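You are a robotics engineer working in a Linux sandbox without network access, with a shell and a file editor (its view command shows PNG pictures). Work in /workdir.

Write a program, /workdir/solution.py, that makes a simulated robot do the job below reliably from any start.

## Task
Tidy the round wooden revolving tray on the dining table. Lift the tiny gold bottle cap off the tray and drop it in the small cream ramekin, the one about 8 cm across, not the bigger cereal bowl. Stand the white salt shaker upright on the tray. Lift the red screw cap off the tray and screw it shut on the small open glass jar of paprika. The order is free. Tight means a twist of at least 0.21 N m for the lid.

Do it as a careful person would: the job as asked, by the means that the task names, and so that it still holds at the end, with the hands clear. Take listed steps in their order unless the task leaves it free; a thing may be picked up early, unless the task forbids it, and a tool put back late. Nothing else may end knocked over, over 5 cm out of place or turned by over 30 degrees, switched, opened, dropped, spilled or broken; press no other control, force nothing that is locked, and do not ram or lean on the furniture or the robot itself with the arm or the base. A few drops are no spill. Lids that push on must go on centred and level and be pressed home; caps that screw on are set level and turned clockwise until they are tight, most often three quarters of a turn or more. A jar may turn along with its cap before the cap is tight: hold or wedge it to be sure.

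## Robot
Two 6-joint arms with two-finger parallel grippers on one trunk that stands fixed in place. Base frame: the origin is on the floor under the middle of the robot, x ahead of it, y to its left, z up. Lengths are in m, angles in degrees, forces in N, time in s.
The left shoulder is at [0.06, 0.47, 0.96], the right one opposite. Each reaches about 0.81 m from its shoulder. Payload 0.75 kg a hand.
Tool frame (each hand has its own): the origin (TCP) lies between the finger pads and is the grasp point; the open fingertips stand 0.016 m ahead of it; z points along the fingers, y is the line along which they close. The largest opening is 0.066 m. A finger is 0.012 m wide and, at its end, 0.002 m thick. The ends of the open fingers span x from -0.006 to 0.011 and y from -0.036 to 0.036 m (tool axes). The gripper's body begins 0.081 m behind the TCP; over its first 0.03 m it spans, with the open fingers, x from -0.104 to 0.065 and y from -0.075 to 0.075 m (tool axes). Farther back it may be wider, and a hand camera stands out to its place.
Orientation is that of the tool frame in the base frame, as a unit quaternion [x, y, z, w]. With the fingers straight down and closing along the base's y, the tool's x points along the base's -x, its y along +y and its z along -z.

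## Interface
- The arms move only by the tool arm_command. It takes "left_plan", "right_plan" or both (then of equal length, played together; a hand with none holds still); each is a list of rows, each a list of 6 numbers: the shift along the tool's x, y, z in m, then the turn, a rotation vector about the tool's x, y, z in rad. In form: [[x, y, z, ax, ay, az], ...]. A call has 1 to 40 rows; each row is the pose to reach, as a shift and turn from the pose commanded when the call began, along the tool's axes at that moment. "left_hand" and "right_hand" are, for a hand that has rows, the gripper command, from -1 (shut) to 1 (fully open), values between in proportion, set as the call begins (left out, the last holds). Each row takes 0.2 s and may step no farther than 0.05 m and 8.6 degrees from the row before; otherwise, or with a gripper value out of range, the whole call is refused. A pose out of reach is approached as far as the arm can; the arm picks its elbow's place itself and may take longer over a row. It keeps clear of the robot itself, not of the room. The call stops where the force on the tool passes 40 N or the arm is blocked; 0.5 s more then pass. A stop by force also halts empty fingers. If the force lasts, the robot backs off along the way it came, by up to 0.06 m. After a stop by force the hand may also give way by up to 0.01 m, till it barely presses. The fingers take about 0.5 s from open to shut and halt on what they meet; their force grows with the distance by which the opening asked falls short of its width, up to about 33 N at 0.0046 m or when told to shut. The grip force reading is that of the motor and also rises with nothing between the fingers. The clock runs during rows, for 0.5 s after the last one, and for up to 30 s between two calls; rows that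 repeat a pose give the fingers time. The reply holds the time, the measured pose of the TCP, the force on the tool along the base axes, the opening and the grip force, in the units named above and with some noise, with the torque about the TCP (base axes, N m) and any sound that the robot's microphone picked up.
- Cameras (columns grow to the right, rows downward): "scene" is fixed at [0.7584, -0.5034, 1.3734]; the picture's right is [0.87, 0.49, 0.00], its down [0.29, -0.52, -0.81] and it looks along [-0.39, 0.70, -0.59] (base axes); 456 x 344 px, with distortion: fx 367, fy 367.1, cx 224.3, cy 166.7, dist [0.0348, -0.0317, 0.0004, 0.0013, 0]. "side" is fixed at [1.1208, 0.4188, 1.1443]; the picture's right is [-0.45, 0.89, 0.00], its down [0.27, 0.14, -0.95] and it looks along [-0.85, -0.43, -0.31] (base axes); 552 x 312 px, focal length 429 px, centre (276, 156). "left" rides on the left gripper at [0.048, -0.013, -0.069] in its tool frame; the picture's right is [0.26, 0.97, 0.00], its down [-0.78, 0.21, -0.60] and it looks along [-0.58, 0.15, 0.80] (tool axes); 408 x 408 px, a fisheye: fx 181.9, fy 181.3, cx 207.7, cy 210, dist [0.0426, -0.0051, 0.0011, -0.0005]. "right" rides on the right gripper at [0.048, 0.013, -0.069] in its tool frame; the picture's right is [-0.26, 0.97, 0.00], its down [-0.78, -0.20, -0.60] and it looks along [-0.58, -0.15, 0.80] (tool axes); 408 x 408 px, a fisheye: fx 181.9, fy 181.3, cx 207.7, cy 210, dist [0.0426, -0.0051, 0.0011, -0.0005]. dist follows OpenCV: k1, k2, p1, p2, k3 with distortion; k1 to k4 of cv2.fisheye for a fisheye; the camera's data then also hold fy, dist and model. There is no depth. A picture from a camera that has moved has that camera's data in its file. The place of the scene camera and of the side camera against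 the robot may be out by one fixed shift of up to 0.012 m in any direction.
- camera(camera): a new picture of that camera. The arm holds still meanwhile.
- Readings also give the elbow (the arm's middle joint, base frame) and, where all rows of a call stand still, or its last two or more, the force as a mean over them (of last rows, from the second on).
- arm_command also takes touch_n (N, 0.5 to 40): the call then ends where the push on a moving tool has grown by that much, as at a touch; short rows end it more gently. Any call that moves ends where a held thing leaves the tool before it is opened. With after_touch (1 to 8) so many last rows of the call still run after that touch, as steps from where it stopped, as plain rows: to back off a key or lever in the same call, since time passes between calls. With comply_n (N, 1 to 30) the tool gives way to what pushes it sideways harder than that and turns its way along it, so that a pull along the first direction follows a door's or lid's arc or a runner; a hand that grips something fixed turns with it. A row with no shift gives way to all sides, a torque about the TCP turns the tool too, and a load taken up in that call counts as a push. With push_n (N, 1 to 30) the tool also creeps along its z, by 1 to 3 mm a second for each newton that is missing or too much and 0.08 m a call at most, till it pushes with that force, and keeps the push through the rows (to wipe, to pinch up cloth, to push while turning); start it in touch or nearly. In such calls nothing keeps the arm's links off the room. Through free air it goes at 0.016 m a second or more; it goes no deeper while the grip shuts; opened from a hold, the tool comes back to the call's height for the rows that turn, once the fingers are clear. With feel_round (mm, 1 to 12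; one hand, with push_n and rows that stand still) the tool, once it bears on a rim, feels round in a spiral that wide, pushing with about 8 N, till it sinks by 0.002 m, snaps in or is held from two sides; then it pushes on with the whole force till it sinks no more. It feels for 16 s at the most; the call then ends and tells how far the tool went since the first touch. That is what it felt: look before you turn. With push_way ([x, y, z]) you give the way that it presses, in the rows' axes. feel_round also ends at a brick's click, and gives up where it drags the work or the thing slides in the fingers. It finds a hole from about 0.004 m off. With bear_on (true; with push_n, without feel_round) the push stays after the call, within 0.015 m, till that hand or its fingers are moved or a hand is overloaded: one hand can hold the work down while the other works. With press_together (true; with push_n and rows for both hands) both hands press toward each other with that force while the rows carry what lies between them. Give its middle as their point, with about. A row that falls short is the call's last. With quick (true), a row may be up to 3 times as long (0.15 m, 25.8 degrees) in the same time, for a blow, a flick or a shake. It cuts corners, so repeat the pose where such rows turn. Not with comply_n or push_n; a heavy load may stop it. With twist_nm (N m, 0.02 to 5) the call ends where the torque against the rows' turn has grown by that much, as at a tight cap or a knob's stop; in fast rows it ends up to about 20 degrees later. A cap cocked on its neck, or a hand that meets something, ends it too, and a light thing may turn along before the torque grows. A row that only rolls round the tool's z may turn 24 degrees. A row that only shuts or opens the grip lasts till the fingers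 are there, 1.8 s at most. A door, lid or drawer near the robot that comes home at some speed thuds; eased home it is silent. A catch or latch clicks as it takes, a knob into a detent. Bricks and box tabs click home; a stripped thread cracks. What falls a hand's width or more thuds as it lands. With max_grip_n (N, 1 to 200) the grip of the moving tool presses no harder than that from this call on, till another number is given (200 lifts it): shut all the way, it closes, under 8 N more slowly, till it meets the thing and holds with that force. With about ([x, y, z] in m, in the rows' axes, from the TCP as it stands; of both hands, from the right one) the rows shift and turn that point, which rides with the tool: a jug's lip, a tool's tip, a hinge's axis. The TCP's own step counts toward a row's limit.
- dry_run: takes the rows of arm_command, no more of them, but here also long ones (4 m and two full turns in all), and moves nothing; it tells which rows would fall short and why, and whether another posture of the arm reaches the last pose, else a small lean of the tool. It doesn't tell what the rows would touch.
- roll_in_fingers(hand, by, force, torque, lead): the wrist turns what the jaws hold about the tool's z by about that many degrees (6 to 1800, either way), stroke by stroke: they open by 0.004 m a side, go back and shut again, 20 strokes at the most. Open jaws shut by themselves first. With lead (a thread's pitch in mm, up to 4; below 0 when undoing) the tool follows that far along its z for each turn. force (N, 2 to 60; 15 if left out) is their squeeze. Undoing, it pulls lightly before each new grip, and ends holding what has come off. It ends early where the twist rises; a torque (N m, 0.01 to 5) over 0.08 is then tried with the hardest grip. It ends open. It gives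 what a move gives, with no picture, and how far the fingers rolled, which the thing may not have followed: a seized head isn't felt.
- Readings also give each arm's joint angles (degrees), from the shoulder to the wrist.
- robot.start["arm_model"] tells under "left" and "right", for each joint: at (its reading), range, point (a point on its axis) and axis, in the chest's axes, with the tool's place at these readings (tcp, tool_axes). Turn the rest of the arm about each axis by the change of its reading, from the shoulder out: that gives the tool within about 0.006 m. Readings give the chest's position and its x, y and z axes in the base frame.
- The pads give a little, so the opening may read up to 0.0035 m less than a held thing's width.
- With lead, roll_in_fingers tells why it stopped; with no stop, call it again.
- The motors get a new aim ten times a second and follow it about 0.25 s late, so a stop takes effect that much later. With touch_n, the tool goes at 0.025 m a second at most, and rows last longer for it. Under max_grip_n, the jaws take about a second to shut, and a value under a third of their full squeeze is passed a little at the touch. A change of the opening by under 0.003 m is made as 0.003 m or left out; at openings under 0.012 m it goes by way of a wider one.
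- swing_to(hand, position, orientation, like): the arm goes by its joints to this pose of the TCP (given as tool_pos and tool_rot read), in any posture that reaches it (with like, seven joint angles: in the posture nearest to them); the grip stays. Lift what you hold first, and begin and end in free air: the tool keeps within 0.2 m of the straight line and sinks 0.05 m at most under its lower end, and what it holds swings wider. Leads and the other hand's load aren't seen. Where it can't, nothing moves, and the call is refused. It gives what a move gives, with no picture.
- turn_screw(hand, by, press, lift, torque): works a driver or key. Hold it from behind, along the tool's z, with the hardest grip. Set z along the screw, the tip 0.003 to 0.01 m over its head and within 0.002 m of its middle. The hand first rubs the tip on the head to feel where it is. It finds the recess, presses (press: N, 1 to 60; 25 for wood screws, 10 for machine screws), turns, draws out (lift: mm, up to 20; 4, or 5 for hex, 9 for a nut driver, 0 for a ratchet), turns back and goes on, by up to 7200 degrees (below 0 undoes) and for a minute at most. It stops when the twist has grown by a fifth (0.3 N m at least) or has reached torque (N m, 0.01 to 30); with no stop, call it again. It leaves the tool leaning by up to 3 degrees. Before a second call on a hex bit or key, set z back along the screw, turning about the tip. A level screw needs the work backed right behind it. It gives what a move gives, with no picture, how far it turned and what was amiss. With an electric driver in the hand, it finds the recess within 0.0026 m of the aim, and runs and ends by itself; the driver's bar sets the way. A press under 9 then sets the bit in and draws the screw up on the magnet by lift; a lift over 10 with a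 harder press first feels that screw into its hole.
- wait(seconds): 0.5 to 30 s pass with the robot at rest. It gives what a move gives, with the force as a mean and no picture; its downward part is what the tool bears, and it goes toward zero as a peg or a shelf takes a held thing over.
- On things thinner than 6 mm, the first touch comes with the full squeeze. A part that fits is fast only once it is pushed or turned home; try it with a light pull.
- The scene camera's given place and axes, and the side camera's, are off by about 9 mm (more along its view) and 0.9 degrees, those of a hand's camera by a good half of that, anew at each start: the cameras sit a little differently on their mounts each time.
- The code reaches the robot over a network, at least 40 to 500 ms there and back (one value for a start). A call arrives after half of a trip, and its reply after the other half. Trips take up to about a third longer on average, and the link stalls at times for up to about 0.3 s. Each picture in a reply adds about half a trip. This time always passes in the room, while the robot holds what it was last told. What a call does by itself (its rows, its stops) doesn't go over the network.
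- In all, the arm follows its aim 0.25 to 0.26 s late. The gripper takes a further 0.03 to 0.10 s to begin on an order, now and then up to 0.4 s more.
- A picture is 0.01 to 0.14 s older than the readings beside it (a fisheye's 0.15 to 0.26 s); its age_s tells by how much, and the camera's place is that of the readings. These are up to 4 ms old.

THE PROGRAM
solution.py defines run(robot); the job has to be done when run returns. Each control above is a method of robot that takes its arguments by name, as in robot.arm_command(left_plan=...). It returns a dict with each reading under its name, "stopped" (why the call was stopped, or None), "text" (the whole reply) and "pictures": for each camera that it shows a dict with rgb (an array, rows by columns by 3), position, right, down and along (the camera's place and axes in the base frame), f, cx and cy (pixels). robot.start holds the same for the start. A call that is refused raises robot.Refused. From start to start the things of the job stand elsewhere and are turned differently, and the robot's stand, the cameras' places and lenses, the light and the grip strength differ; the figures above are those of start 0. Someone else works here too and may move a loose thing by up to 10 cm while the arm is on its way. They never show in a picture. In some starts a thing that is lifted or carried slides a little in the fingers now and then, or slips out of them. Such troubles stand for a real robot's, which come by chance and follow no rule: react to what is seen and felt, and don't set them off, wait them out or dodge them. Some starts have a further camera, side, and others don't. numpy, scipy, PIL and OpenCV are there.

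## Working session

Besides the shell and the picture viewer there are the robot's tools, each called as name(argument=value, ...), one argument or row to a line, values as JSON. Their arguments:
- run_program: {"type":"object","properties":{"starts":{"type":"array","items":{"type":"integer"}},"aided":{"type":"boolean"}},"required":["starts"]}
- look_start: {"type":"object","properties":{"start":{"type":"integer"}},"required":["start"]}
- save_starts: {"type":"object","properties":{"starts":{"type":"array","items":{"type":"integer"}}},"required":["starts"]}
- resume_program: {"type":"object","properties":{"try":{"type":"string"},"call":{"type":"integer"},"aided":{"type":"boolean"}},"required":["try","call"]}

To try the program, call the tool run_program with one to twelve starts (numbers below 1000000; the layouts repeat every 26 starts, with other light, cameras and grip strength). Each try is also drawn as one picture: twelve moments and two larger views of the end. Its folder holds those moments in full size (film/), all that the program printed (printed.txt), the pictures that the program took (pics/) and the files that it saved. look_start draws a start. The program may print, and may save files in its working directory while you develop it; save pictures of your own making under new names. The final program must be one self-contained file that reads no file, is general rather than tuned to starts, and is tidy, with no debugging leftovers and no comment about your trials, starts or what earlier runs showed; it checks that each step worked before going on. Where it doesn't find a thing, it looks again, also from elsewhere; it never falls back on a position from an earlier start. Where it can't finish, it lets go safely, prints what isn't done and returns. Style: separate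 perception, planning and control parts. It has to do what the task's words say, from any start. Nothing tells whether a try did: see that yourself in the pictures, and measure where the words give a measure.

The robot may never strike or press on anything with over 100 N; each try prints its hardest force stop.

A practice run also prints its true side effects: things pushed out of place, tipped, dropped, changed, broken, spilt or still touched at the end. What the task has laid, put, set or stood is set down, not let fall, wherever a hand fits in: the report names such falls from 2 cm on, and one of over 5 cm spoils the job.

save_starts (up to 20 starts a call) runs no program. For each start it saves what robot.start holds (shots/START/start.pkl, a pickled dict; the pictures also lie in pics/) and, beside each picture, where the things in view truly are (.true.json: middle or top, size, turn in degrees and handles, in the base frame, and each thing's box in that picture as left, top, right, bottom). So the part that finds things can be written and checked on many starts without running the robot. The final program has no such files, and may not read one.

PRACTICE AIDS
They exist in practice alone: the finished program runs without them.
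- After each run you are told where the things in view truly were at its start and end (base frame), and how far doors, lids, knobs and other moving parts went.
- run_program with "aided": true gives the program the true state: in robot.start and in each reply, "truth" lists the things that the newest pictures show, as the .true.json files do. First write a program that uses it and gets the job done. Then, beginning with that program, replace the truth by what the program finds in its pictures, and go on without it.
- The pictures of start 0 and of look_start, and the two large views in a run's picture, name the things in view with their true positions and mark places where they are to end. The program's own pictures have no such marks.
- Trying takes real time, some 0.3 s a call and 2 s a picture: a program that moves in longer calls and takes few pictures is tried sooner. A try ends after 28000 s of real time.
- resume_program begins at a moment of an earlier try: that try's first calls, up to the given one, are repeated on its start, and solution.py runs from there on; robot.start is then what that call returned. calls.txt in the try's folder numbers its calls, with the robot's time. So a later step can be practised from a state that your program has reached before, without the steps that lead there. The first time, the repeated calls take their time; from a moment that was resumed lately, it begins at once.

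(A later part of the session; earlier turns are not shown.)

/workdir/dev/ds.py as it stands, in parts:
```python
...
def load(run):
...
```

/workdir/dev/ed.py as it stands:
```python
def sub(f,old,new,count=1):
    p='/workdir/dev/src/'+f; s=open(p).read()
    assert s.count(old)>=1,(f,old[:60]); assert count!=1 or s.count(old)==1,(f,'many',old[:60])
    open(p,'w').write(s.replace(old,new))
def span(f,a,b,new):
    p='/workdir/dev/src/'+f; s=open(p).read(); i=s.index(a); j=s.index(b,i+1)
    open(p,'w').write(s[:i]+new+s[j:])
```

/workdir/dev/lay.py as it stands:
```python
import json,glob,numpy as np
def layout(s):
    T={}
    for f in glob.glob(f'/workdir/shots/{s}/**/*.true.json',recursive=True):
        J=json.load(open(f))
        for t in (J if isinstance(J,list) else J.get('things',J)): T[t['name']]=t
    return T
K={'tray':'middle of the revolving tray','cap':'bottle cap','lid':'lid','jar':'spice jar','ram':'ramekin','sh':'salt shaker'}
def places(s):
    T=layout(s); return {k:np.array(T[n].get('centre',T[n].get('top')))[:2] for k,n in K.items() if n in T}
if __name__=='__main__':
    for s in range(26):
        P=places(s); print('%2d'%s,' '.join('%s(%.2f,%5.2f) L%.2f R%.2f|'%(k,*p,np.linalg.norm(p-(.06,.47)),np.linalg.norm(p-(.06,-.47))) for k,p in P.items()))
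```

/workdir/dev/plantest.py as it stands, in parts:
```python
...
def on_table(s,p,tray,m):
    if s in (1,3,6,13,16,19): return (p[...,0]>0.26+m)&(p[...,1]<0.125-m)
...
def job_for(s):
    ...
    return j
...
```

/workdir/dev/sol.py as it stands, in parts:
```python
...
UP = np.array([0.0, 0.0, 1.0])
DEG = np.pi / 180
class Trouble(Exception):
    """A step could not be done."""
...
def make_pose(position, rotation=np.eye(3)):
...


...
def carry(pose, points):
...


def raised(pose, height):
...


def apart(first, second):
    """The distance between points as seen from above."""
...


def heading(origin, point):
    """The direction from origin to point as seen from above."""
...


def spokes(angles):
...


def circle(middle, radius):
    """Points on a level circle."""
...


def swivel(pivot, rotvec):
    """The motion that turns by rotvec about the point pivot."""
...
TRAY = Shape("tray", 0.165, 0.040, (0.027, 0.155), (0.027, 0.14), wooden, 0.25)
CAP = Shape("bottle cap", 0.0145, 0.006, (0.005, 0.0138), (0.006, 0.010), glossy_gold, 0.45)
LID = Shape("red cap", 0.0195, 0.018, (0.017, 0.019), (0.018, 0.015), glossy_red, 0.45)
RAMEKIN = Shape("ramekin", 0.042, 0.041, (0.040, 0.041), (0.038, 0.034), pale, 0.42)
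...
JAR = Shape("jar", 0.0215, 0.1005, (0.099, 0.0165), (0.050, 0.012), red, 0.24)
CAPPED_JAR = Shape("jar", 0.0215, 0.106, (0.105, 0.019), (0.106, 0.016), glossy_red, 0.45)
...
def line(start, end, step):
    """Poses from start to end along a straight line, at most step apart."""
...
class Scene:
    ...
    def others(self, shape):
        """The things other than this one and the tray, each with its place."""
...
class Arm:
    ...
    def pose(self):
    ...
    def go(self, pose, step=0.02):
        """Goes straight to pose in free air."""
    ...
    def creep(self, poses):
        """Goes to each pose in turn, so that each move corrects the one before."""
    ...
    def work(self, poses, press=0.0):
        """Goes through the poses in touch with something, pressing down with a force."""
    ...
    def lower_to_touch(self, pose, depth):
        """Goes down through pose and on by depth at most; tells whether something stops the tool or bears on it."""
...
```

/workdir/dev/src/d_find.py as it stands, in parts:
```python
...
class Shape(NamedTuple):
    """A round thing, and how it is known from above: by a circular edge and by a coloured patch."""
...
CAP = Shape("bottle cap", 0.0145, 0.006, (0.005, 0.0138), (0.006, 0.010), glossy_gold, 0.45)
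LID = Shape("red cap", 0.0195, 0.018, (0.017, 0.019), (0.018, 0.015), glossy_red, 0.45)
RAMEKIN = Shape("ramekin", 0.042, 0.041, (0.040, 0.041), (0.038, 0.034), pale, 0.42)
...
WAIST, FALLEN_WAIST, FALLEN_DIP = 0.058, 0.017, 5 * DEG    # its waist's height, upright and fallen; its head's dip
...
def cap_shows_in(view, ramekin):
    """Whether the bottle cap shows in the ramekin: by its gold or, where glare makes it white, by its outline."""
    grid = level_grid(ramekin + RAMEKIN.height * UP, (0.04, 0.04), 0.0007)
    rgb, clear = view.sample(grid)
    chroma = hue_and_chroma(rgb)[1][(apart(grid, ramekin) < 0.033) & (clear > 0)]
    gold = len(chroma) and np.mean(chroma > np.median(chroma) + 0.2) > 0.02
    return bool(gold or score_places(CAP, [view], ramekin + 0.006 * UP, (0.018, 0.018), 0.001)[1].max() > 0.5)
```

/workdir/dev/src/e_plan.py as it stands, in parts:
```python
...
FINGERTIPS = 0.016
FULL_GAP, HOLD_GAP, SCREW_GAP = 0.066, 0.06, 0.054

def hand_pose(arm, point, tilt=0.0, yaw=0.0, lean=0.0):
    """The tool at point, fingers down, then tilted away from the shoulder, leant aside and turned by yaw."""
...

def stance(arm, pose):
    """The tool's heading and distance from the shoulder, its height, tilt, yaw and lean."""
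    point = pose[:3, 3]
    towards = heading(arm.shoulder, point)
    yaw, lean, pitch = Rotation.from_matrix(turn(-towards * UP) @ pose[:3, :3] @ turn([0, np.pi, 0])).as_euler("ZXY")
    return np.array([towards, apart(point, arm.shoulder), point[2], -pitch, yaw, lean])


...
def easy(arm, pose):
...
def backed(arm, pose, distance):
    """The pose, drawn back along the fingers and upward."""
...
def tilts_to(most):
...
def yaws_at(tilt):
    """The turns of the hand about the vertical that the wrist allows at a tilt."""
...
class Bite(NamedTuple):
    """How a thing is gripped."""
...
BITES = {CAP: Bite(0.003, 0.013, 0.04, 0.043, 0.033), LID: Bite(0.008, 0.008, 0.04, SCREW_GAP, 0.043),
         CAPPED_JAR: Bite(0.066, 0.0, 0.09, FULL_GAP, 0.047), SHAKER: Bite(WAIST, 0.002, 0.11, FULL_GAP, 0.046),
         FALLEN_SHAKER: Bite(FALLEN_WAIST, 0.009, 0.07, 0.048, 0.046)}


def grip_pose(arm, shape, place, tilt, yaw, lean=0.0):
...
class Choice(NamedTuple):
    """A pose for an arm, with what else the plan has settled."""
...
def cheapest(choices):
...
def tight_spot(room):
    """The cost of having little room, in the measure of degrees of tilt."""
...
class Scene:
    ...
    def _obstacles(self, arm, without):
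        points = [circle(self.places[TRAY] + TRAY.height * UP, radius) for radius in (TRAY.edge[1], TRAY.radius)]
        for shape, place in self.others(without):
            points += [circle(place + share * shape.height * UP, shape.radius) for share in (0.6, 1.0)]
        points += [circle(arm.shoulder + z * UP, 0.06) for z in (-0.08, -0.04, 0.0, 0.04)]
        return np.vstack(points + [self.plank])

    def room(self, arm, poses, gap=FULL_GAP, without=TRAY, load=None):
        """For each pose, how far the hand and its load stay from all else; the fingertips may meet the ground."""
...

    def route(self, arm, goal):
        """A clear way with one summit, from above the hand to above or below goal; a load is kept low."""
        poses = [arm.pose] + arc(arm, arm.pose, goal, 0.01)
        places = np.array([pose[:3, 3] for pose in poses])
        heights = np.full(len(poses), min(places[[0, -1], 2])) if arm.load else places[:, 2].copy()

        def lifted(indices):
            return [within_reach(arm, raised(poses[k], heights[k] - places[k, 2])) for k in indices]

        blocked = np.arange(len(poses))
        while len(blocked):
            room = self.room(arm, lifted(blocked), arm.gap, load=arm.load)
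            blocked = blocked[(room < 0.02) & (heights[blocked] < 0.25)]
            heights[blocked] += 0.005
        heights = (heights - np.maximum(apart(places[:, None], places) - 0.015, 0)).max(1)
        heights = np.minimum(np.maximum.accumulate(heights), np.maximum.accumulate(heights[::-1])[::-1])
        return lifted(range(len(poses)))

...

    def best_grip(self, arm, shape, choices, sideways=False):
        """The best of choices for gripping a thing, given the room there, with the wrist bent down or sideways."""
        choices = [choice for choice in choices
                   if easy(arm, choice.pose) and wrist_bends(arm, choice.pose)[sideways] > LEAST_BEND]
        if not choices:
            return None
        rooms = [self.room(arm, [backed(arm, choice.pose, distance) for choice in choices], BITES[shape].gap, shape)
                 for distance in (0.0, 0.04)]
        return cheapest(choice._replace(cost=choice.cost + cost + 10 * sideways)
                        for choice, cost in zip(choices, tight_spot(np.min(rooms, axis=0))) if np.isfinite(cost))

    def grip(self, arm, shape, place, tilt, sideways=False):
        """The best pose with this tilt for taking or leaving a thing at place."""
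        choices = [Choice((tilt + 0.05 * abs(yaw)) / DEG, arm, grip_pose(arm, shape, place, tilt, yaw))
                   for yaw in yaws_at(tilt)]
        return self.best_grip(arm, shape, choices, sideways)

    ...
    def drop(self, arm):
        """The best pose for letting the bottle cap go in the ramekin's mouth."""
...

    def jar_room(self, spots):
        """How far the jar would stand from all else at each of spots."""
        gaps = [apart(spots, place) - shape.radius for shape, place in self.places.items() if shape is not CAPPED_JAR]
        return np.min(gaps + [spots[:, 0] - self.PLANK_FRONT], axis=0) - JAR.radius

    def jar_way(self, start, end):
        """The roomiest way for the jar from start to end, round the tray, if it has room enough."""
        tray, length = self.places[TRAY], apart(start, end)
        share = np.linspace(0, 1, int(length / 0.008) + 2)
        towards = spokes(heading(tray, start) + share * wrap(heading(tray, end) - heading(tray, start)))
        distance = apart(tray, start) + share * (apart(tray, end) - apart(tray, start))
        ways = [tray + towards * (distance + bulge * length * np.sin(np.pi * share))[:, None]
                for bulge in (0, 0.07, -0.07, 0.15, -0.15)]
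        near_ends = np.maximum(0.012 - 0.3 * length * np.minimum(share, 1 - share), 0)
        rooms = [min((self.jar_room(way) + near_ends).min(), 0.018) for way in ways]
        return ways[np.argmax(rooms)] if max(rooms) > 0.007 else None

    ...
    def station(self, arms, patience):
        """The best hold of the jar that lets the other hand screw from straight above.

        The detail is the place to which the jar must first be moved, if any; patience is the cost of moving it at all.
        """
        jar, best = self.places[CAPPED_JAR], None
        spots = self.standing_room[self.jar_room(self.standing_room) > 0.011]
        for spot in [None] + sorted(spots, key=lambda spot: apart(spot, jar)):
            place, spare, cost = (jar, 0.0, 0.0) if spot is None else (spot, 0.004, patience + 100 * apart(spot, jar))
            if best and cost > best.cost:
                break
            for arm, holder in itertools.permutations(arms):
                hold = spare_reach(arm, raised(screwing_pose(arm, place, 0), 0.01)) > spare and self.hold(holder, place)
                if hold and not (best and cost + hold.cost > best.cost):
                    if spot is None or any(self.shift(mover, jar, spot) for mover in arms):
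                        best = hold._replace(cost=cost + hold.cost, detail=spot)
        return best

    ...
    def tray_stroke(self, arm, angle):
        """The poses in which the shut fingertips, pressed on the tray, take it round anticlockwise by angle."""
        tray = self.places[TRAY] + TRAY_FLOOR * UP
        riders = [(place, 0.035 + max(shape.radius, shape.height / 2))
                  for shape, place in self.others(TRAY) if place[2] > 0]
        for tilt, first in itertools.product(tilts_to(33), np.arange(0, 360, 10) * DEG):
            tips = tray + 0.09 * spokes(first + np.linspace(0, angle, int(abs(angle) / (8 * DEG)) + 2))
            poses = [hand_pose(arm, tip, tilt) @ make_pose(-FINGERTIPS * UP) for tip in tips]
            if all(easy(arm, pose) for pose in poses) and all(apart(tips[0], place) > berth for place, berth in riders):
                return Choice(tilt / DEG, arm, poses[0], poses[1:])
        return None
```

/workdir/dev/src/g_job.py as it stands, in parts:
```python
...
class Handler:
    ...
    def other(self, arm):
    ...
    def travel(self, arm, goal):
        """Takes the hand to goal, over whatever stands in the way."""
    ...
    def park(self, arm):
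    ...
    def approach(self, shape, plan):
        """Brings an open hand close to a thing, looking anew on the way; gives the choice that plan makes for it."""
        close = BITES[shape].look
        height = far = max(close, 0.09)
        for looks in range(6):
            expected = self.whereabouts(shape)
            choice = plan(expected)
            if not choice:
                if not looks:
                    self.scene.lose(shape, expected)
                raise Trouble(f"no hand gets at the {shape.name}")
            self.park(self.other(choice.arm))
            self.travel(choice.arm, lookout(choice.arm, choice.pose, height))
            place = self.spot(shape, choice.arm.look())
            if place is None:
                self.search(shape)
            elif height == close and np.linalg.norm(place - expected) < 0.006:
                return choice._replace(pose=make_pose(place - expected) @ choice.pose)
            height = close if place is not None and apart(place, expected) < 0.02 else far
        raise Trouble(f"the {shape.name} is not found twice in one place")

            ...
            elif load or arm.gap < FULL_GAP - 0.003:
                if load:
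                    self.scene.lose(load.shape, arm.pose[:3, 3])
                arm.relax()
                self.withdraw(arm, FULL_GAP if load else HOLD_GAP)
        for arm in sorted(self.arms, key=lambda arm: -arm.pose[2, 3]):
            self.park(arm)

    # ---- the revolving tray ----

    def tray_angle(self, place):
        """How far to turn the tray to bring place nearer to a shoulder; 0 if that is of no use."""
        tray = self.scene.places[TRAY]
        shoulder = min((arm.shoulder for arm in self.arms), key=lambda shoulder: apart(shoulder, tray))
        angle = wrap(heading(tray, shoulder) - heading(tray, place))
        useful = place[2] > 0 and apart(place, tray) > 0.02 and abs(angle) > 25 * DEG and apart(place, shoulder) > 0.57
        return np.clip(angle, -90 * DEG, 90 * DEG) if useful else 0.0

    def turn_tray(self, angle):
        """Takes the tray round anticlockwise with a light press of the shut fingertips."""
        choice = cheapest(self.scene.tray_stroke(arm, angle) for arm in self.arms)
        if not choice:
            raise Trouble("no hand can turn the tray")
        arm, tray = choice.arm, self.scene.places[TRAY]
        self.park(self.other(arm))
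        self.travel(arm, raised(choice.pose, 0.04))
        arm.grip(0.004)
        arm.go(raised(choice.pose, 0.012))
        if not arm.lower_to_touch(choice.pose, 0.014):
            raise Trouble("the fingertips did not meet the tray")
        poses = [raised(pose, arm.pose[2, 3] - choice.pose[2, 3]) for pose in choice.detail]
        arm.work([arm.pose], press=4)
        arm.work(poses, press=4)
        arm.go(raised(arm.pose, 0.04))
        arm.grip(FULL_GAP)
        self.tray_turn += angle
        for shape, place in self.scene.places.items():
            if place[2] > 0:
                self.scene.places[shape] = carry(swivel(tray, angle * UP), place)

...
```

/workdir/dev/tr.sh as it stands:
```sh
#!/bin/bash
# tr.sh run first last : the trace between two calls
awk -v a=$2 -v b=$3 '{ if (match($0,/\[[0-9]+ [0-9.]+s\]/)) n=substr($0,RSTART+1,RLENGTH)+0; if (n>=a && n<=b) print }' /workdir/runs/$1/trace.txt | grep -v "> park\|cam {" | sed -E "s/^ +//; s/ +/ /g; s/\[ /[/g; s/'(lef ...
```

View /tmp/ram1.png

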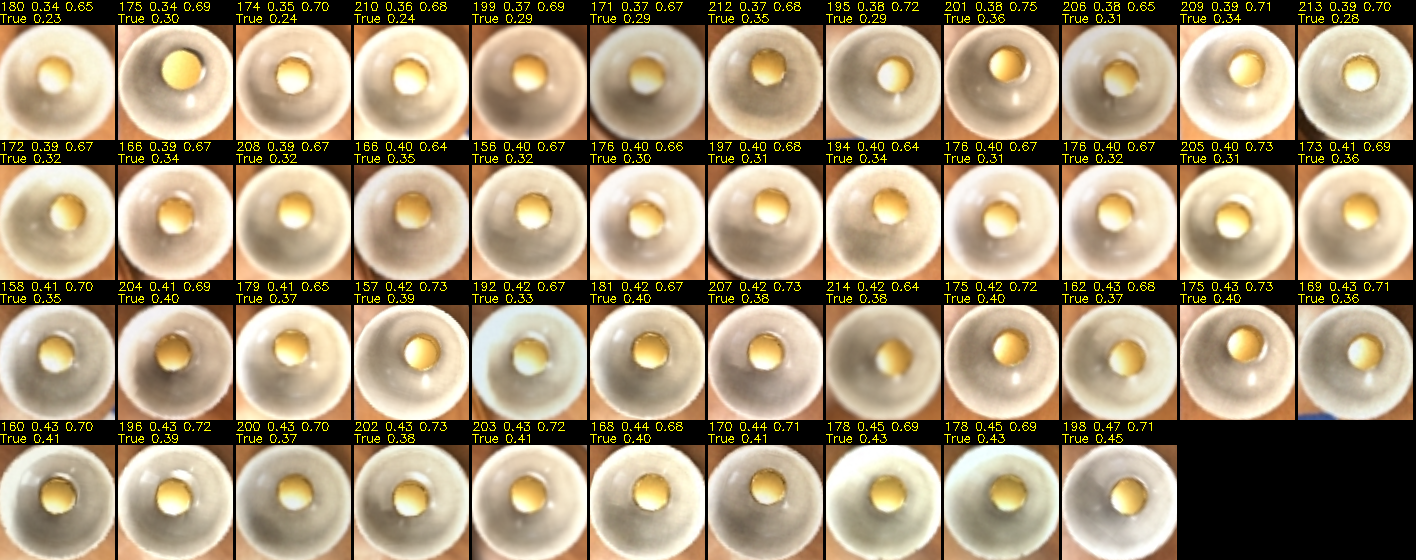

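View /tmp/ram0.png

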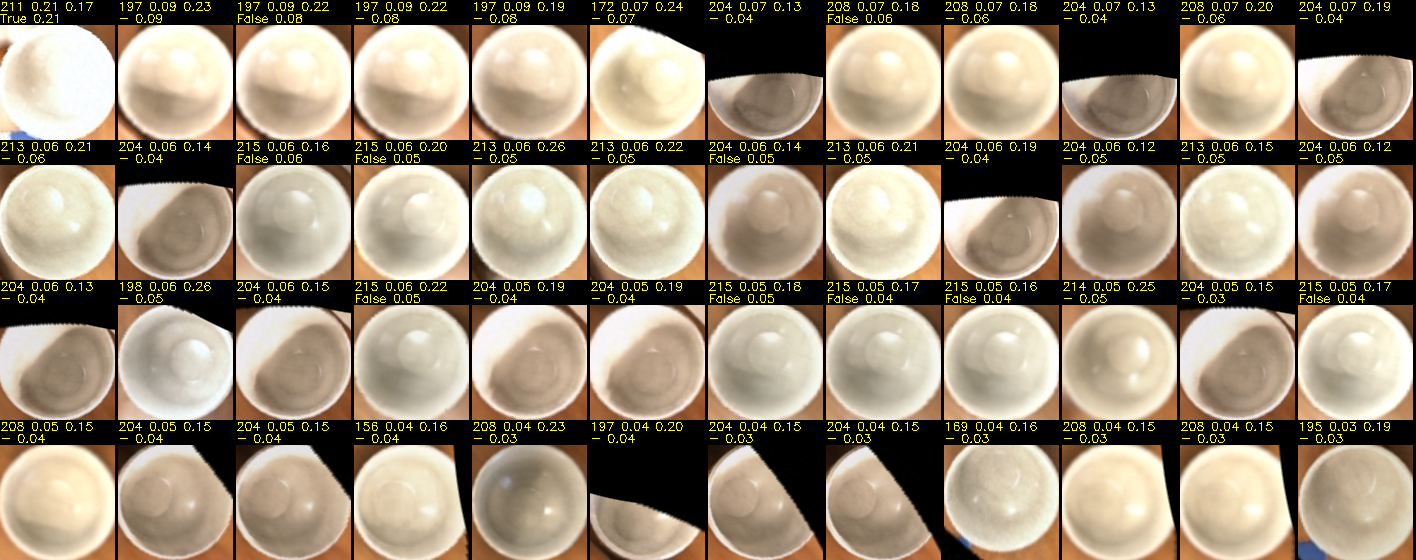

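```bash
cd /workdir/dev; cat > /tmp/e1.py <<'E'
from ed import *
sub('d_find.py','np.mean(chroma > np.median(chroma) + 0.2) > 0.02','np.mean(chroma > np.median(chroma) + 0.3) > 0.02')
E
PYTHONPATH=/workdir/dev:$PYTHONPATH python3 /tmp/e1.py; cat > /tmp/r3.py <<'E'
from ds import *
import re,os
for d in sorted(glob.glob('/workdir/runs/0[234]*_start*')):
    if not os.path.exists(d+'/trace.txt') or not os.path.exists(d+'/log.pkl'): continue
    tr=open(d+'/trace.txt').read()
    for m in re.finditer(r'TROUBLE in drop_cap\(\): .*(left the tool|slipped)',tr):
        n=int(re.findall(r'\[(\d+) [\d.]+s\]',tr[:m.start()])[-1])
        L=pickle.load(open(d+'/log.pkl','rb'))['log']; T={}
        for k,(_,kw,r) in enumerate(L[:n+12]):
            for t in r.get('truth') or []: T[t['name']]=t
        if not T: print(d[-12:],'unaided'); continue
        c=np.array(T['bottle cap']['centre']); line=[l for l in tr[:m.start()].split('\n') if '[%d '%n in l][0]
        print(d[-12:],c,T['bottle cap'].get('tilt'),'to tray %.0f'%(1000*apart(c,np.array(T['middle of the revolving tray'].get('centre',T['middle of the revolving tray'].get('top'))))),'to ram %.0f'%(1000*apart(c,np.array(T['ramekin']['centre']))),line.strip()[:70])
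E
PYTHONPATH=/workdir/dev:$PYTHONPATH python3 /tmp/r3.py
cat > /tmp/r4.py <<'E'
import json,glob,numpy as np
for s in range(26):
    fs=[f for k in range(10) for f in glob.glob('/workdir/shots/%d/**/*.true.json'%(s+26*k),recursive=True)]
    T={}
    for f in fs:
        j=json.load(open(f)); j=j if isinstance(j,list) else j.get('things',j)
        for t in j: T.setdefault(t['name'],t)
        if len(T)>8: break
    g=lambda n: np.array(T[n].get('centre',T[n].get('top')))[:2]
    try: print(s,'tray',g('middle of the revolving tray'),'cap',g('bottle cap'),'ram',g('ramekin'),'gap %.0f'%(1000*np.linalg.norm(g('ramekin')-g('middle of the revolving tray'))-207), 'dL %.2f dR %.2f'%tuple(np.linalg.norm(g('ramekin')-(0.06,y)) for y in (.47,-.47)))
    except Exception as e: print(s,repr(e),list(T))
E
python3 /tmp/r4.py
```

```text
040_start197 [0.44 0.25 0.78] 0 to tray 83 to ram 151 [218 349.6s] arm4  l p[311.7 327.8  77.1] t-0 y-1 l0 F[ 3  0 -1] T0.03
041_start204 [0.51 0.12 0.78] 0 to tray 40 to ram 346 [214 315.1s] arm12  l p[489.2 135.8  72.7] t12 y2 l-0 F[-3  2  0] T-0.
041_start208 [0.4  0.29 0.75] 0 to tray 295 to ram 73 [187 280.6s] arm16  l p[380.7 276.   82.5] t6 y0 l0 F[-1  2  0] T0.08 
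041_start211 [ 0.53 -0.03  0.76] 90 to tray 212 to ram 57 [194 348.7s] arm9  r p[530.7   9.3  74.5] t34 y0 l0 F[ 1  1 -1] T0.04 
041_start215 [0.31 0.3  0.75] 180 to tray 255 to ram 97 [175 288.5s] arm14  l p[291.  393.3  85.4] t1 y0 l-0 F[-5  0  0] T-0.0
0 tray [0.582 0.054] cap [0.661 0.12 ] ram [0.332 0.31 ] gap 151 dL 0.32 dR 0.83
1 tray [ 0.45  -0.194] cap [ 0.479 -0.226] ram [0.593 0.075] gap 98 dL 0.66 dR 0.76
2 tray [0.503 0.134] cap [0.508 0.202] ram [0.39  0.361] gap 47 dL 0.35 dR 0.89
3 tray [ 0.45  -0.227] cap [ 0.362 -0.273] ram [0.542 0.026] gap 62 dL 0.66 dR 0.69
4 tray [0.551 0.085] cap [0.593 0.192] ram [0.387 0.329] gap 87 dL 0.36 dR 0.86
5 tray [0.586 0.05 ] cap [ 0.546 -0.021] ram [0.437 0.229] gap 26 dL 0.45 dR 0.79
6 tray [ 0.45  -0.238] cap [ 0.405 -0.269] ram [0.434 0.075] gap 106 dL 0.54 dR 0.66
7 tray [0.501 0.135] cap [0.573 0.155] ram [0.292 0.398] gap 129 dL 0.24 dR 0.90
8 tray [0.54  0.097] cap [0.606 0.175] ram [0.442 0.327] gap 43 dL 0.41 dR 0.88
9 tray [0.513 0.123] cap [0.524 0.117] ram [0.374 0.377] gap 83 dL 0.33 dR 0.90
10 tray [0.436 0.201] cap [0.414 0.113] ram [0.337 0.393] gap 9 dL 0.29 dR 0.91
11 tray [0.521 0.186] cap [0.477 0.108] ram [0.414 0.41 ] gap 41 dL 0.36 dR 0.95
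12 tray [0.51  0.126] cap [0.561 0.039] ram [0.297 0.351] gap 103 dL 0.27 dR 0.85
13 tray [ 0.45  -0.202] cap [ 0.484 -0.126] ram [0.537 0.039] gap 49 dL 0.64 dR 0.70
14 tray [0.593 0.044] cap [0.569 0.09 ] ram [0.354 0.314] gap 154 dL 0.33 dR 0.84
15 tray [0.462 0.174] cap [0.508 0.124] ram [0.307 0.324] gap 9 dL 0.29 dR 0.83
16 tray [ 0.45  -0.209] cap [ 0.512 -0.139] ram [0.399 0.044] gap 51 dL 0.54 dR 0.62
17 tray [0.589 0.047] cap [ 0.615 -0.065] ram [0.344 0.356] gap 187 dL 0.31 dR 0.87
18 tray [0.578 0.058] cap [0.585 0.079] ram [0.436 0.296] gap 70 dL 0.41 dR 0.85
19 tray [ 0.45 -0.16] cap [ 0.534 -0.175] ram [0.572 0.074] gap 57 dL 0.65 dR 0.75
20 tray [0.488 0.148] cap [0.563 0.155] ram [0.334 0.419] gap 105 dL 0.28 dR 0.93
21 tray [0.467 0.24 ] cap [0.504 0.219] ram [0.348 0.447] gap 32 dL 0.29 dR 0.96
22 tray [0.484 0.153] cap [0.541 0.077] ram [0.228 0.326] gap 102 dL 0.22 dR 0.81
23 tray [0.476 0.161] cap [0.488 0.284] ram [0.317 0.39 ] gap 72 dL 0.27 dR 0.90
24 tray [0.47  0.167] cap [0.518 0.068] ram [0.343 0.428] gap 83 dL 0.29 dR 0.94
25 tray [0.504 0.132] cap [0.508 0.138] ram [0.296 0.351] gap 95 dL 0.26 dR 0.85
```

```bash
cd /workdir/dev; cat plantest.py; ./tr.sh 041_start215 175 260 140 | grep -v "arm[0-9]" | head -90
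```

```text
import sys,time; sys.path.insert(0,'/workdir/dev')
from ds import *
from lay import places
class Fake: Refused=Exception
def on_table(s,p,tray,m):
    if s in (1,3,6,13,16,19): return (p[...,0]>0.26+m)&(p[...,1]<0.125-m)
    return ((p-tray)@np.array([-0.707,-0.707,0])<0.195-m)
def job_for(s):
    r=Fake(); r.start=pickle.load(open(f'/workdir/shots/{s}/start.pkl','rb')); j=Job(r); P=places(s)
    for k,sh,z in (('tray',TRAY,0),('cap',CAP,TRAY_FLOOR),('lid',LID,TRAY_FLOOR),('jar',JAR,0),('ram',RAMEKIN,0),('sh',SHAKER,0)): j.scene.places[sh]=np.r_[P[k],z]
    for a in j.arms: a.eye=np.array([0.048,-0.013 if a.side=='left' else 0.013,-0.069])
    g=level_grid(Scene.MIDDLE,Scene.HALF,0.01).reshape(-1,3); j.scene.standing_room=g[on_table(s%26,g,j.scene.places[TRAY],0.033)]
    return j
def d(c):
    if not c: return 'NONE'
    s=stance(c.arm,c.pose); return '%s t%2.0f y%4.0f c%2.0f'%(c.arm.side[0],s[3]/DEG,s[4]/DEG,c.cost)
class Held:
    def __init__(s,c): s.pose=c.pose; s.side=c.arm.side; s.gap=0.041
if __name__=='__main__':
  for s in map(int,sys.argv[2:]) if sys.argv[2:] else range(26):
    t=time.time(); j=job_for(s); S=j.scene; jar=S.places[JAR]; o=[]
    if 'l' in sys.argv[1]:
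        c=cheapest(S.lid_transfer(a,S.places[LID],39) for a in j.arms); o.append('lid '+d(c))
        a=c.arm; seat=S.grip(a,LID,jar+JAR.height*UP,stance(a,c.pose)[3]); o.append('seat '+d(seat)); ov=S.overlook(a,jar,seat.pose); o.append('ov %s'%(None if ov is None else round(np.linalg.norm(between(ov,seat.pose)[3:])/DEG)))
    del S.places[LID]; del S.places[JAR]; S.places[CAPPED_JAR]=jar
    if 'j' in sys.argv[1]:
        c=S.station(j.arms,12); o.append('hold '+d(c)); spot=jar if c.detail is None else c.detail
        o.append('room %2.0f'%(1000*S.room(c.arm,[c.pose],HOLD_GAP,CAPPED_JAR)[0])+' q2 %.1f sp%2.0f'%(c.arm.posture_for(c.pose)[1]/DEG,1000*spare_reach(c.arm,c.pose)))
        o.append('stroke %4.0f %4.0f'%tuple(np.array(screwing_stroke(j.other(c.arm),spot,Held(c)))/DEG))
        if c.detail is not None: o.append('(%.2f %.2f) %3.0fmm '%(*spot[:2],1000*apart(spot,jar))+d(cheapest(S.shift(a,jar,spot) for a in j.arms)))
    if 'c' in sys.argv[1]:
        dr={a:S.drop(a) for a in j.arms}; c=cheapest(S.grip(a,CAP,S.places[CAP],t) for a in j.arms if dr[a] for t in tilts_to(42)); o.append('cap '+d(c)); x=dr[c.arm] if c else cheapest(dr.values()); o.append('drop '+d(x)+' z%.0f'%(1000*carry(x.pose,0.013*UP)[2]))
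    del S.places[CAP]
    if 's' in sys.argv[1]:
        mid=S.places[TRAY]+TRAY_FLOOR*UP
        c=cheapest(S.transfer(a,SHAKER,S.places[SHAKER],[mid+off*spokes(heading(mid,a.shoulder)) for off in (0,.025,.04,.05)],72) for a in j.arms); o.append('sh '+d(c)+(' o%.0f'%(1000*apart(c.detail,mid)) if c else ''))
    print('%2d'%s,'|'.join(o),'%.0fs'%(time.time()-t))
TROUBLE in drop_cap(): a move was stopped (stopped in row 14 (left hand): the held thing left the tool; the commanded pose is now the measur
> let_go()
> drop_cap()
> cap_in_ramekin()
> search(ramekin)
> look_round(ramekin)
= best_place(ramekin) -> ([289. 398. 0.] 0.747) err [-3. 0.]
= look_round -> True
= cap_shows_in([289. 398. 0.]) -> False
= cap_in_ramekin -> False
> fetch(bottle cap 42)
> search(bottle cap)
> look_round(bottle cap)
= best_place(bottle cap) -> ([305. 301.3 0. ] 0.643) err [-3. -0.7]
= look_round -> True
> pick(bottle cap)
> approach(bottle cap)
= best_place(bottle cap) -> ([310. 321.3 0. ] 0.261) err [2. 19.3]
> search(bottle cap)
> look_round(bottle cap)
= best_place(bottle cap) -> ([306. 299.3 0. ] 0.299) err [-2. -2.7]
= look_round -> True
= best_place(bottle cap) -> ([311. 321.3 0. ] 0.277) err [3. 19.3]
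> search(bottle cap)
> look_round(bottle cap)
= best_place(bottle cap) -> ([306. 299.3 0. ] 0.301) err [-2. -2.7]
= look_round -> True
= best_place(bottle cap) -> ([306. 299.3 0. ] 0.263) err [-2. -2.7]
> search(bottle cap)
> look_round(bottle cap)
= best_place(bottle cap) -> ([306. 299.3 0. ] 0.304) err [-2. -2.7]
= look_round -> True
= best_place(bottle cap) -> ([306. 299.3 0. ] 0.251) err [-2. -2.7]
> search(bottle cap)
> look_round(bottle cap)
= best_place(bottle cap) -> ([306. 299.3 0. ] 0.311) err [-2. -2.7]
= look_round -> True
= best_place(bottle cap) -> ([306. 299.3 0. ] 0.269) err [-2. -2.7]
> search(bottle cap)
> look_round(bottle cap)
= best_place(bottle cap) -> ([306. 299.3 0. ] 0.358) err [-2. -2.7]
= look_round -> True
= best_place(bottle cap) -> ([311. 320.3 0. ] 0.261) err [3. 18.3]
> search(bottle cap)
> look_round(bottle cap)
= best_place(bottle cap) -> ([307. 299.3 0. ] 0.305) err [-1. -2.7]
= look_round -> True
TROUBLE in approach(bottle cap): the bottle cap is not found twice in one place
> let_go()
> drop_cap()
> cap_in_ramekin()
> search(ramekin)
> look_round(ramekin)
= best_place(ramekin) -> ([280. 341. 0.] 0.764) err [-4. 0.]
= look_round -> True
= cap_shows_in([280. 341. 0.]) -> False
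= cap_in_ramekin -> False
> fetch(bottle cap 42)
> pick(bottle cap)
> approach(bottle cap)
= best_place(bottle cap) -> ([305. 301.3 0. ] 0.619) err [-3. -0.7]
= best_place(bottle cap) -> ([306. 302.3 0. ] 0.670) err [-2. 0.3]
= approach -> Choice(17 left t0 y65)
> straddle_flat(left bottle cap P[306. 302.3 16. ])
= best_place(bottle cap) -> ([308. 301.3 0. ] 0.640) err [-1. -0.7]
= pinpoint(bottle cap [308. 301.3 0. ]) -> [306.8 302.1 0. ]
TROUBLE in pick(bottle cap): the fingers missed the bottle cap
> let_go()
> drop_cap()
> cap_in_ramekin()
> search(ramekin)
> look_round(ramekin)
= best_place(ramekin) -> ([291. 324. 0.] 0.717) err [-3. -1.]
= look_round -> True
```

```bash
cd /workdir/dev; cat > /tmp/e2.py <<'E'
from ed import *
sub('e_plan.py','''            points += [circle(place + share * shape.height * UP, shape.radius) for share in (0.6, 1.0)]
''','''            points += [circle(place + share * shape.height * UP, shape.radius) for share in (0.6, 1.0)]
            points += [circle(place, radius) for radius in np.arange(0.003, 0.7 * shape.radius, 0.006)]
''')
sub('e_plan.py','''        rooms = [self.room(arm, [backed(arm, choice.pose, distance) for choice in choices], BITES[shape].gap, shape)
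                 for distance in (0.0, 0.04)]
        return cheapest(choice._replace(cost=choice.cost + cost + 10 * sideways)
                        for choice, cost in zip(choices, tight_spot(np.min(rooms, axis=0))) if np.isfinite(cost))
''','''        ways = [(pose, raised(pose, 0.03), backed(arm, pose, 0.04)) for _, _, pose, _ in choices]
        rooms = [self.room(arm, poses, BITES[shape].gap, shape) for poses in zip(*ways)]
        return cheapest(choice._replace(cost=choice.cost + cost + 10 * sideways)
                        for choice, cost in zip(choices, tight_spot(np.min(rooms, axis=0))) if np.isfinite(cost))
''')
sub('e_plan.py','''        choices = [Choice((tilt + 0.05 * abs(yaw)) / DEG, arm, grip_pose(arm, shape, place, tilt, yaw))
''','''        choices = [Choice((abs(tilt) + 0.05 * abs(yaw)) / DEG, arm, grip_pose(arm, shape, place, tilt, yaw))
''')
E
PYTHONPATH=/workdir/dev:$PYTHONPATH python3 /tmp/e2.py; ./build.sh; cat > captest.py <<'E'
from plantest import *
from multiprocessing import Pool
def one(s):
    j=job_for(s); S=j.scene; rng=np.random.default_rng(s); del S.places[LID]; S.places[CAPPED_JAR]=S.places.pop(JAR)
    c0=S.places.pop(CAP); T=S.places[TRAY]; R=S.places[RAMEKIN]; dr={a:S.drop(a) for a in j.arms}; res=[]
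    for k in range(24):
        p=c0+(R-c0)*rng.uniform(0.1,1)+np.r_[rng.normal(0,0.02,2),0]; p[2]=0
        if apart(p,R)<0.036: continue
        if apart(p,T)<0.158: 
            res.append('T'); continue
        for _ in range(30):
            if apart(p,R)<0.05: p=R+(0.05+abs(rng.normal(0,0.008)))*spokes(heading(R,p))
            elif apart(p,T)<0.179: p=T+(0.179+abs(rng.normal(0,0.008)))*spokes(heading(T,p))
        pos=cheapest(S.grip(a,CAP,p,t) for a in j.arms if dr[a] for t in tilts_to(42))
        neg=pos or cheapest(S.grip(a,CAP,p,-t) for a in j.arms if dr[a] for t in tilts_to(42))
        res.append('p' if pos else 'n' if neg else 'X')
    return ''.join(sorted(res))
if __name__=='__main__':
    r=Pool(2).map(one,range(26))
    for s,x in enumerate(r): print(s,x)
    print(Counter(''.join(r)))
E
time python3 captest.py; python3 -c "
import pickle; m=pickle.load(open('/workdir/shots/0/start.pkl','rb'))['arm_model']['left']; print(m['range'])"
```

```text
0 TTTTTTTTTppppppppppppp
1 TTTTTTTTTXXXXppppppp
2 TTTTTTTTTXpppppppppppp
3 TTTTTTTTTTTTTTTXXXXpp
4 TTTTTTTTnppppppppppppp
5 TTTTTTTTTTTTTTTTXXXXp
6 TTTTTTTTTpppppppppppp
7 TTTTTTTTnpppppppppppppp
8 TTTTTTTTTTTTTTTXXppppp
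9 TTTTTTTTTTnppppppppppp
10 TTTTTTTTTTTTTTTTTTTXXX
11 TTTTTTTTTTTTTTTTTTTXXp
12 TTTTTTTTTTTTnpppppppppp
13 TTTTTTTXXXXXXXXXXXXp
14 TTTnnpppppppppppppp
15 TTTTTTTTTTTTTTTTTTXp
16 TTTTTTTTTXXppppppppppp
17 TTTTTTTTTnppppppppppppp
18 TTTTTTTTTTTnppppppppp
19 TTTTTTTTTTXXXXXXXXXXXX
20 TTTTTTTTTTTTTTppppppp
21 TTTTTTTTTTTTTTTTTTTTXXXp
22 TTTTTTTTTTTTTTnpppppppp
23 TTTTpppppppppppppp
24 TTTTTTTTTTTpppppppppppp
25 TTTTTTTTnppppppppppppp
Counter({'T': 296, 'p': 205, 'X': 50, 'n': 10})
[[-175.0, 175.0], [-104.0, 70.0], [0.0, 0.0], [2.0, 178.0], [-175.0, 175.0], [-105.0, 126.0], [-175.0, 175.0]]
real	1m9.066s
user	2m9.696s
sys	0m4.212s
```

```bash
cd /workdir/dev; python3 - <<'E'
s=open('captest.py').read()
s=s.replace("""        neg=pos or cheapest(S.grip(a,CAP,p,-t) for a in j.arms if dr[a] for t in tilts_to(42))
        res.append('p' if pos else 'n' if neg else 'X')
""","""        neg=None
        for ang in ([] if pos else heading(p,R)+np.array([0,30,-30,60,-60,90,-90])*DEG):
            q=R+0.04*spokes(ang)
            if apart(q,T)<0.21 or not on_table(s,q,T,0.035) or any(apart(q,pl)<o.radius+0.05 for o,pl in S.others(RAMEKIN)): continue
            S.places[RAMEKIN]=q
            neg=cheapest(S.grip(a,CAP,p,t) for a in j.arms if dr[a] for t in tilts_to(42))
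            if neg: break
        S.places[RAMEKIN]=R
        res.append('p' if pos else 'n' if neg else 'X')
""")
open('captest.py','w').write(s)
E
time python3 captest.py | grep -E "n|X"
```

```text
1 TTTTTTTTTXnnnppppppp
2 TTTTTTTTTnpppppppppppp
3 TTTTTTTTTTTTTTTnnnnpp
4 TTTTTTTTnppppppppppppp
5 TTTTTTTTTTTTTTTTnnnnp
7 TTTTTTTTnpppppppppppppp
8 TTTTTTTTTTTTTTTnnppppp
9 TTTTTTTTTTnppppppppppp
10 TTTTTTTTTTTTTTTTTTTXXX
11 TTTTTTTTTTTTTTTTTTTnnp
12 TTTTTTTTTTTTnpppppppppp
13 TTTTTTTXXXXXnnnnnnnp
14 TTTnnpppppppppppppp
15 TTTTTTTTTTTTTTTTTTnp
16 TTTTTTTTTnnppppppppppp
17 TTTTTTTTTnppppppppppppp
18 TTTTTTTTTTTnppppppppp
19 TTTTTTTTTTXXXXXXXXXXnn
21 TTTTTTTTTTTTTTTTTTTTnnnp
22 TTTTTTTTTTTTTTnpppppppp
25 TTTTTTTTnppppppppppppp
Counter({'T': 296, 'p': 205, 'n': 41, 'X': 19})
real	1m20.008s
user	2m27.283s
sys	0m4.395s
```

```bash
cd /workdir/dev; cp -r src src_041; cat > /tmp/e3.py <<'E'
from ed import *
sub('d_find.py','''LID = Shape(''','''EDGEWISE_CAP = CAP._replace(height=0.028, convincing=0.6)
LID = Shape(''')
sub('e_plan.py','FULL_GAP, HOLD_GAP, SCREW_GAP = 0.066, 0.06, 0.054','FULL_GAP, HOLD_GAP, SCREW_GAP, SHUT_GAP = 0.066, 0.06, 0.054, 0.004')
sub('e_plan.py','''def stance(arm, pose):''','''def pressing_pose(arm, point, tilt, yaw=0.0, lean=0.0):
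    """The pose with the ends of the fingers at point."""
    return hand_pose(arm, point, tilt, yaw, lean) @ make_pose(-FINGERTIPS * UP)


def stance(arm, pose):''')
sub('e_plan.py','''FALLEN_SHAKER: Bite(FALLEN_WAIST, 0.009, 0.07, 0.048, 0.046)}
''','''FALLEN_SHAKER: Bite(FALLEN_WAIST, 0.009, 0.07, 0.048, 0.046)}
BITES[EDGEWISE_CAP] = BITES[CAP]
''')
sub('e_plan.py','''    def best_grip(self, arm, shape, choices, sideways=False):''','''    def best_grip(self, arm, shape, choices, sideways=False, gap=None):''')
sub('e_plan.py','''self.room(arm, poses, BITES[shape].gap, shape) for poses in zip(*ways)]''','''self.room(arm, poses, gap or BITES[shape].gap, shape) for poses in zip(*ways)]''')
sub('e_plan.py','''Choice((abs(tilt) + 0.05 * abs(yaw)) / DEG, arm, grip_pose(arm, shape, place, tilt, yaw))''','''Choice((tilt + 0.05 * abs(yaw)) / DEG, arm, grip_pose(arm, shape, place, tilt, yaw))''')
span('e_plan.py','''    def jar_room(self, spots):''','''    def jar_way(''','')
sub('e_plan.py','''    def route(self, arm, goal):''','''    def berth(self, shape, spots):
        """How far a thing on the table would stand from all else at each of spots."""
        gaps = [apart(spots, place) - other.radius for other, place in self.places.items() if other.name != shape.name]
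        return np.min(gaps + [spots[:, 0] - self.PLANK_FRONT], axis=0) - shape.radius

    def route(self, arm, goal):''')
sub('e_plan.py','self.jar_room(way)','self.berth(JAR, way)')
sub('e_plan.py','self.jar_room(self.standing_room)','self.berth(JAR, self.standing_room)')
sub('e_plan.py','''    # ---- the revolving tray ----

''','''    # ---- strokes with the shut fingertips ----

    def cap_stroke(self, arm, form, place, suits):
        """The best pose for pressing on the bottle cap at place; the detail is the way to a spot that suits."""
        top = place + form.height * UP
        tips = [top] + list(top + 0.006 * spokes(np.arange(0, 360, 60) * DEG)) * (form is CAP)
        stances = [(tilt, yaw, lean) for tilt in np.arange(-36, 49, 12) * DEG for yaw in yaws_at(tilt)[::4]
                   for lean in (0, 18 * DEG, -18 * DEG)]
        choices = [Choice(np.abs(angles) @ (1, 0.05, 1) / DEG + 2000 * apart(tip, top), arm,
                          pressing_pose(arm, tip, *angles)) for tip in tips for angles in stances]
        press = self.best_grip(arm, form, choices, gap=SHUT_GAP)
        spots = self.standing_room[(self.berth(form, self.standing_room) > 0.025)] + place[2] * UP
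        for spot in sorted(spots, key=lambda spot: apart(spot, place))[:300:2] if press else ():
            poses = line(press.pose, make_pose(spot - place) @ press.pose, 0.006)
            berths = self.berth(form, np.linspace(place, spot, 12))
            if (berths.min() > min(berths[0], 0) - 0.001 and easy(arm, poses[-1])
                    and self.room(arm, poses, SHUT_GAP, form).min() > 0.001 and suits(spot)):
                return press._replace(detail=poses)
        return None

''')
sub('e_plan.py','''[hand_pose(arm, tip, tilt) @ make_pose(-FINGERTIPS * UP) for tip in tips]''','''[pressing_pose(arm, tip, tilt) for tip in tips]''')
span('g_job.py','''        arm, tray = choice.arm, self.scene.places[TRAY]
''','''        self.tray_turn += angle
''','''        self.park(self.other(choice.arm))
        self.travel(choice.arm, raised(choice.pose, 0.04))
        self.stroke(choice.arm, choice.pose, choice.detail)
''')
sub('g_job.py','carry(swivel(tray, angle * UP), place)','carry(swivel(self.scene.places[TRAY], angle * UP), place)')
sub('g_job.py','''    # ---- the revolving tray ----

''','''    # ---- strokes with the shut fingertips ----

    def stroke(self, arm, pose, way):
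        """Lowers the shut fingertips through pose onto something, and takes it along the way with a light press."""
        arm.grip(SHUT_GAP)
        arm.creep(raised(pose, height) for height in (0.02, 0.012))
        touches = arm.lower_to_touch(pose, 0.014)
        if touches:
            poses = [raised(step, arm.pose[2, 3] - pose[2, 3]) for step in way]
            arm.work([arm.pose], press=4)
            arm.work(poses, press=4)
        arm.go(raised(arm.pose, 0.05))
        arm.grip(FULL_GAP)
        if not touches:
            raise Trouble("the fingertips met nothing to press on")

''')
E
PYTHONPATH=/workdir/dev:$PYTHONPATH python3 /tmp/e3.py; ./build.sh; python3 - <<'E'
s=open('/workdir/dev/captest.py').read()
i=s.index('        neg=None'); j=s.index("        res.append('p' if")
s=s[:i]+"""        direct=lambda q: cheapest(S.grip(a,CAP,q,t) for a in j.arms if dr[a] for t in tilts_to(42))
        t0=time.time(); neg=pos or cheapest(S.cap_stroke(a,CAP,p,direct) for a in j.arms)
        if not pos: print(s,(p*1000).round(),d(neg),neg and '%.0f lean%.0f'%(1000*apart(neg.pose[:3,3],neg.detail[-1][:3,3]),stance(neg.arm,neg.pose)[5]/DEG),'%.0fs'%(time.time()-t0))
"""+s[j:]
open('/workdir/dev/captest.py','w').write(s)
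E
time python3 captest.py | grep -vE "^[0-9]+ T"
```

```text
4 [410. 282.   0.] l t-24 y -34 c44 60 lean0 2s
5 [429. 176.   0.] l t-12 y -60 c52 39 lean0 2s
5 [420. 147.   0.] l t 0 y  10 c13 21 lean0 2s
5 [459. 180.   0.] NONE None 1s
5 [474. 190.   0.] NONE None 1s
7 [323. 359.   0.] l t-24 y -34 c53 33 lean0 2s
12 [320. 302.   0.] l t-24 y -15 c48 29 lean0 2s
13 [545. -33.   0.] NONE None 0s
13 [532. -39.   0.] NONE None 0s
13 [502. -27.   0.] NONE None 1s
13 [567. -15.   0.] NONE None 0s
13 [567.  -5.   0.] NONE None 0s
13 [527. -17.   0.] NONE None 0s
13 [495. -11.   0.] r t12 y  20 c60 41 lean-18 1s
13 [524. -35.   0.] NONE None 1s
13 [510. -32.   0.] NONE None 1s
13 [529. -37.   0.] NONE None 1s
13 [535. -30.   0.] NONE None 0s
13 [496. -28.   0.] NONE None 1s
14 [391. 275.   0.] l t-24 y -15 c41 31 lean0 2s
14 [373. 267.   0.] l t-24 y -34 c51 32 lean0 2s
15 [358. 326.   0.] l t-24 y  44 c76 49 lean-18 2s
21 [358. 396.   0.] NONE None 1s
21 [419. 423.   0.] l t 0 y -70 c29 29 lean0 2s
21 [404. 408.   0.] l t-24 y  24 c74 49 lean-18 2s
22 [265. 287.   0.] l t-24 y -15 c44 30 lean0 2s
1 [559. -51.   0.] l t48 y -20 c76 45 lean0 1s
1 [585.  23.   0.] r t48 y -20 c79 65 lean0 1s
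1 [573.  29.   0.] r t48 y -20 c83 64 lean0 1s
1 [578.  12.   0.] l t48 y  41 c75 22 lean0 1s
2 [446. 306.   0.] l t 0 y -50 c45 56 lean0 2s
3 [492. -40.   0.] l t24 y   5 c46 30 lean0 2s
3 [505. -54.   0.] l t36 y -10 c68 48 lean0 1s
3 [509. -49.   0.] l t36 y  10 c64 49 lean0 1s
3 [514. -43.   0.] l t36 y  10 c62 50 lean0 1s
8 [515. 275.   0.] l t12 y -60 c45 39 lean0 2s
8 [490. 278.   0.] l t 0 y -30 c44 51 lean0 2s
9 [413. 343.   0.] l t-24 y -15 c48 47 lean0 2s
10 [318. 344.   0.] NONE None 1s
10 [318. 342.   0.] NONE None 1s
10 [313. 345.   0.] NONE None 1s
11 [443. 348.   0.] NONE None 1s
11 [414. 357.   0.] l t12 y   1 c72 48 lean18 2s
16 [460. -30.   0.] l t24 y -35 c51 42 lean0 1s
16 [446. -10.   0.] NONE None 1s
17 [396. 371.   0.] l t-24 y  25 c43 31 lean0 1s
18 [459. 246.   0.] l t-24 y -35 c44 53 lean0 2s
19 [585. -35.   0.] NONE None 0s
19 [569. -21.   0.] NONE None 0s
19 [599.   3.   0.] NONE None 0s
19 [547.  13.   0.] NONE None 0s
19 [535.  40.   0.] NONE None 0s
19 [526.  53.   0.] NONE None 1s
19 [574.  11.   0.] NONE None 0s
19 [564. -12.   0.] NONE None 0s
19 [557. -13.   0.] NONE None 0s
19 [569.  -6.   0.] NONE None 0s
19 [534.   7.   0.] NONE None 0s
19 [593.  17.   0.] NONE None 0s
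25 [340. 324.   0.] l t-24 y   5 c49 31 lean0 2s
Counter({'T': 296, 'p': 205, 'X': 31, 'n': 29})
real	1m32.102s
user	2m55.346s
sys	0m2.016s
```

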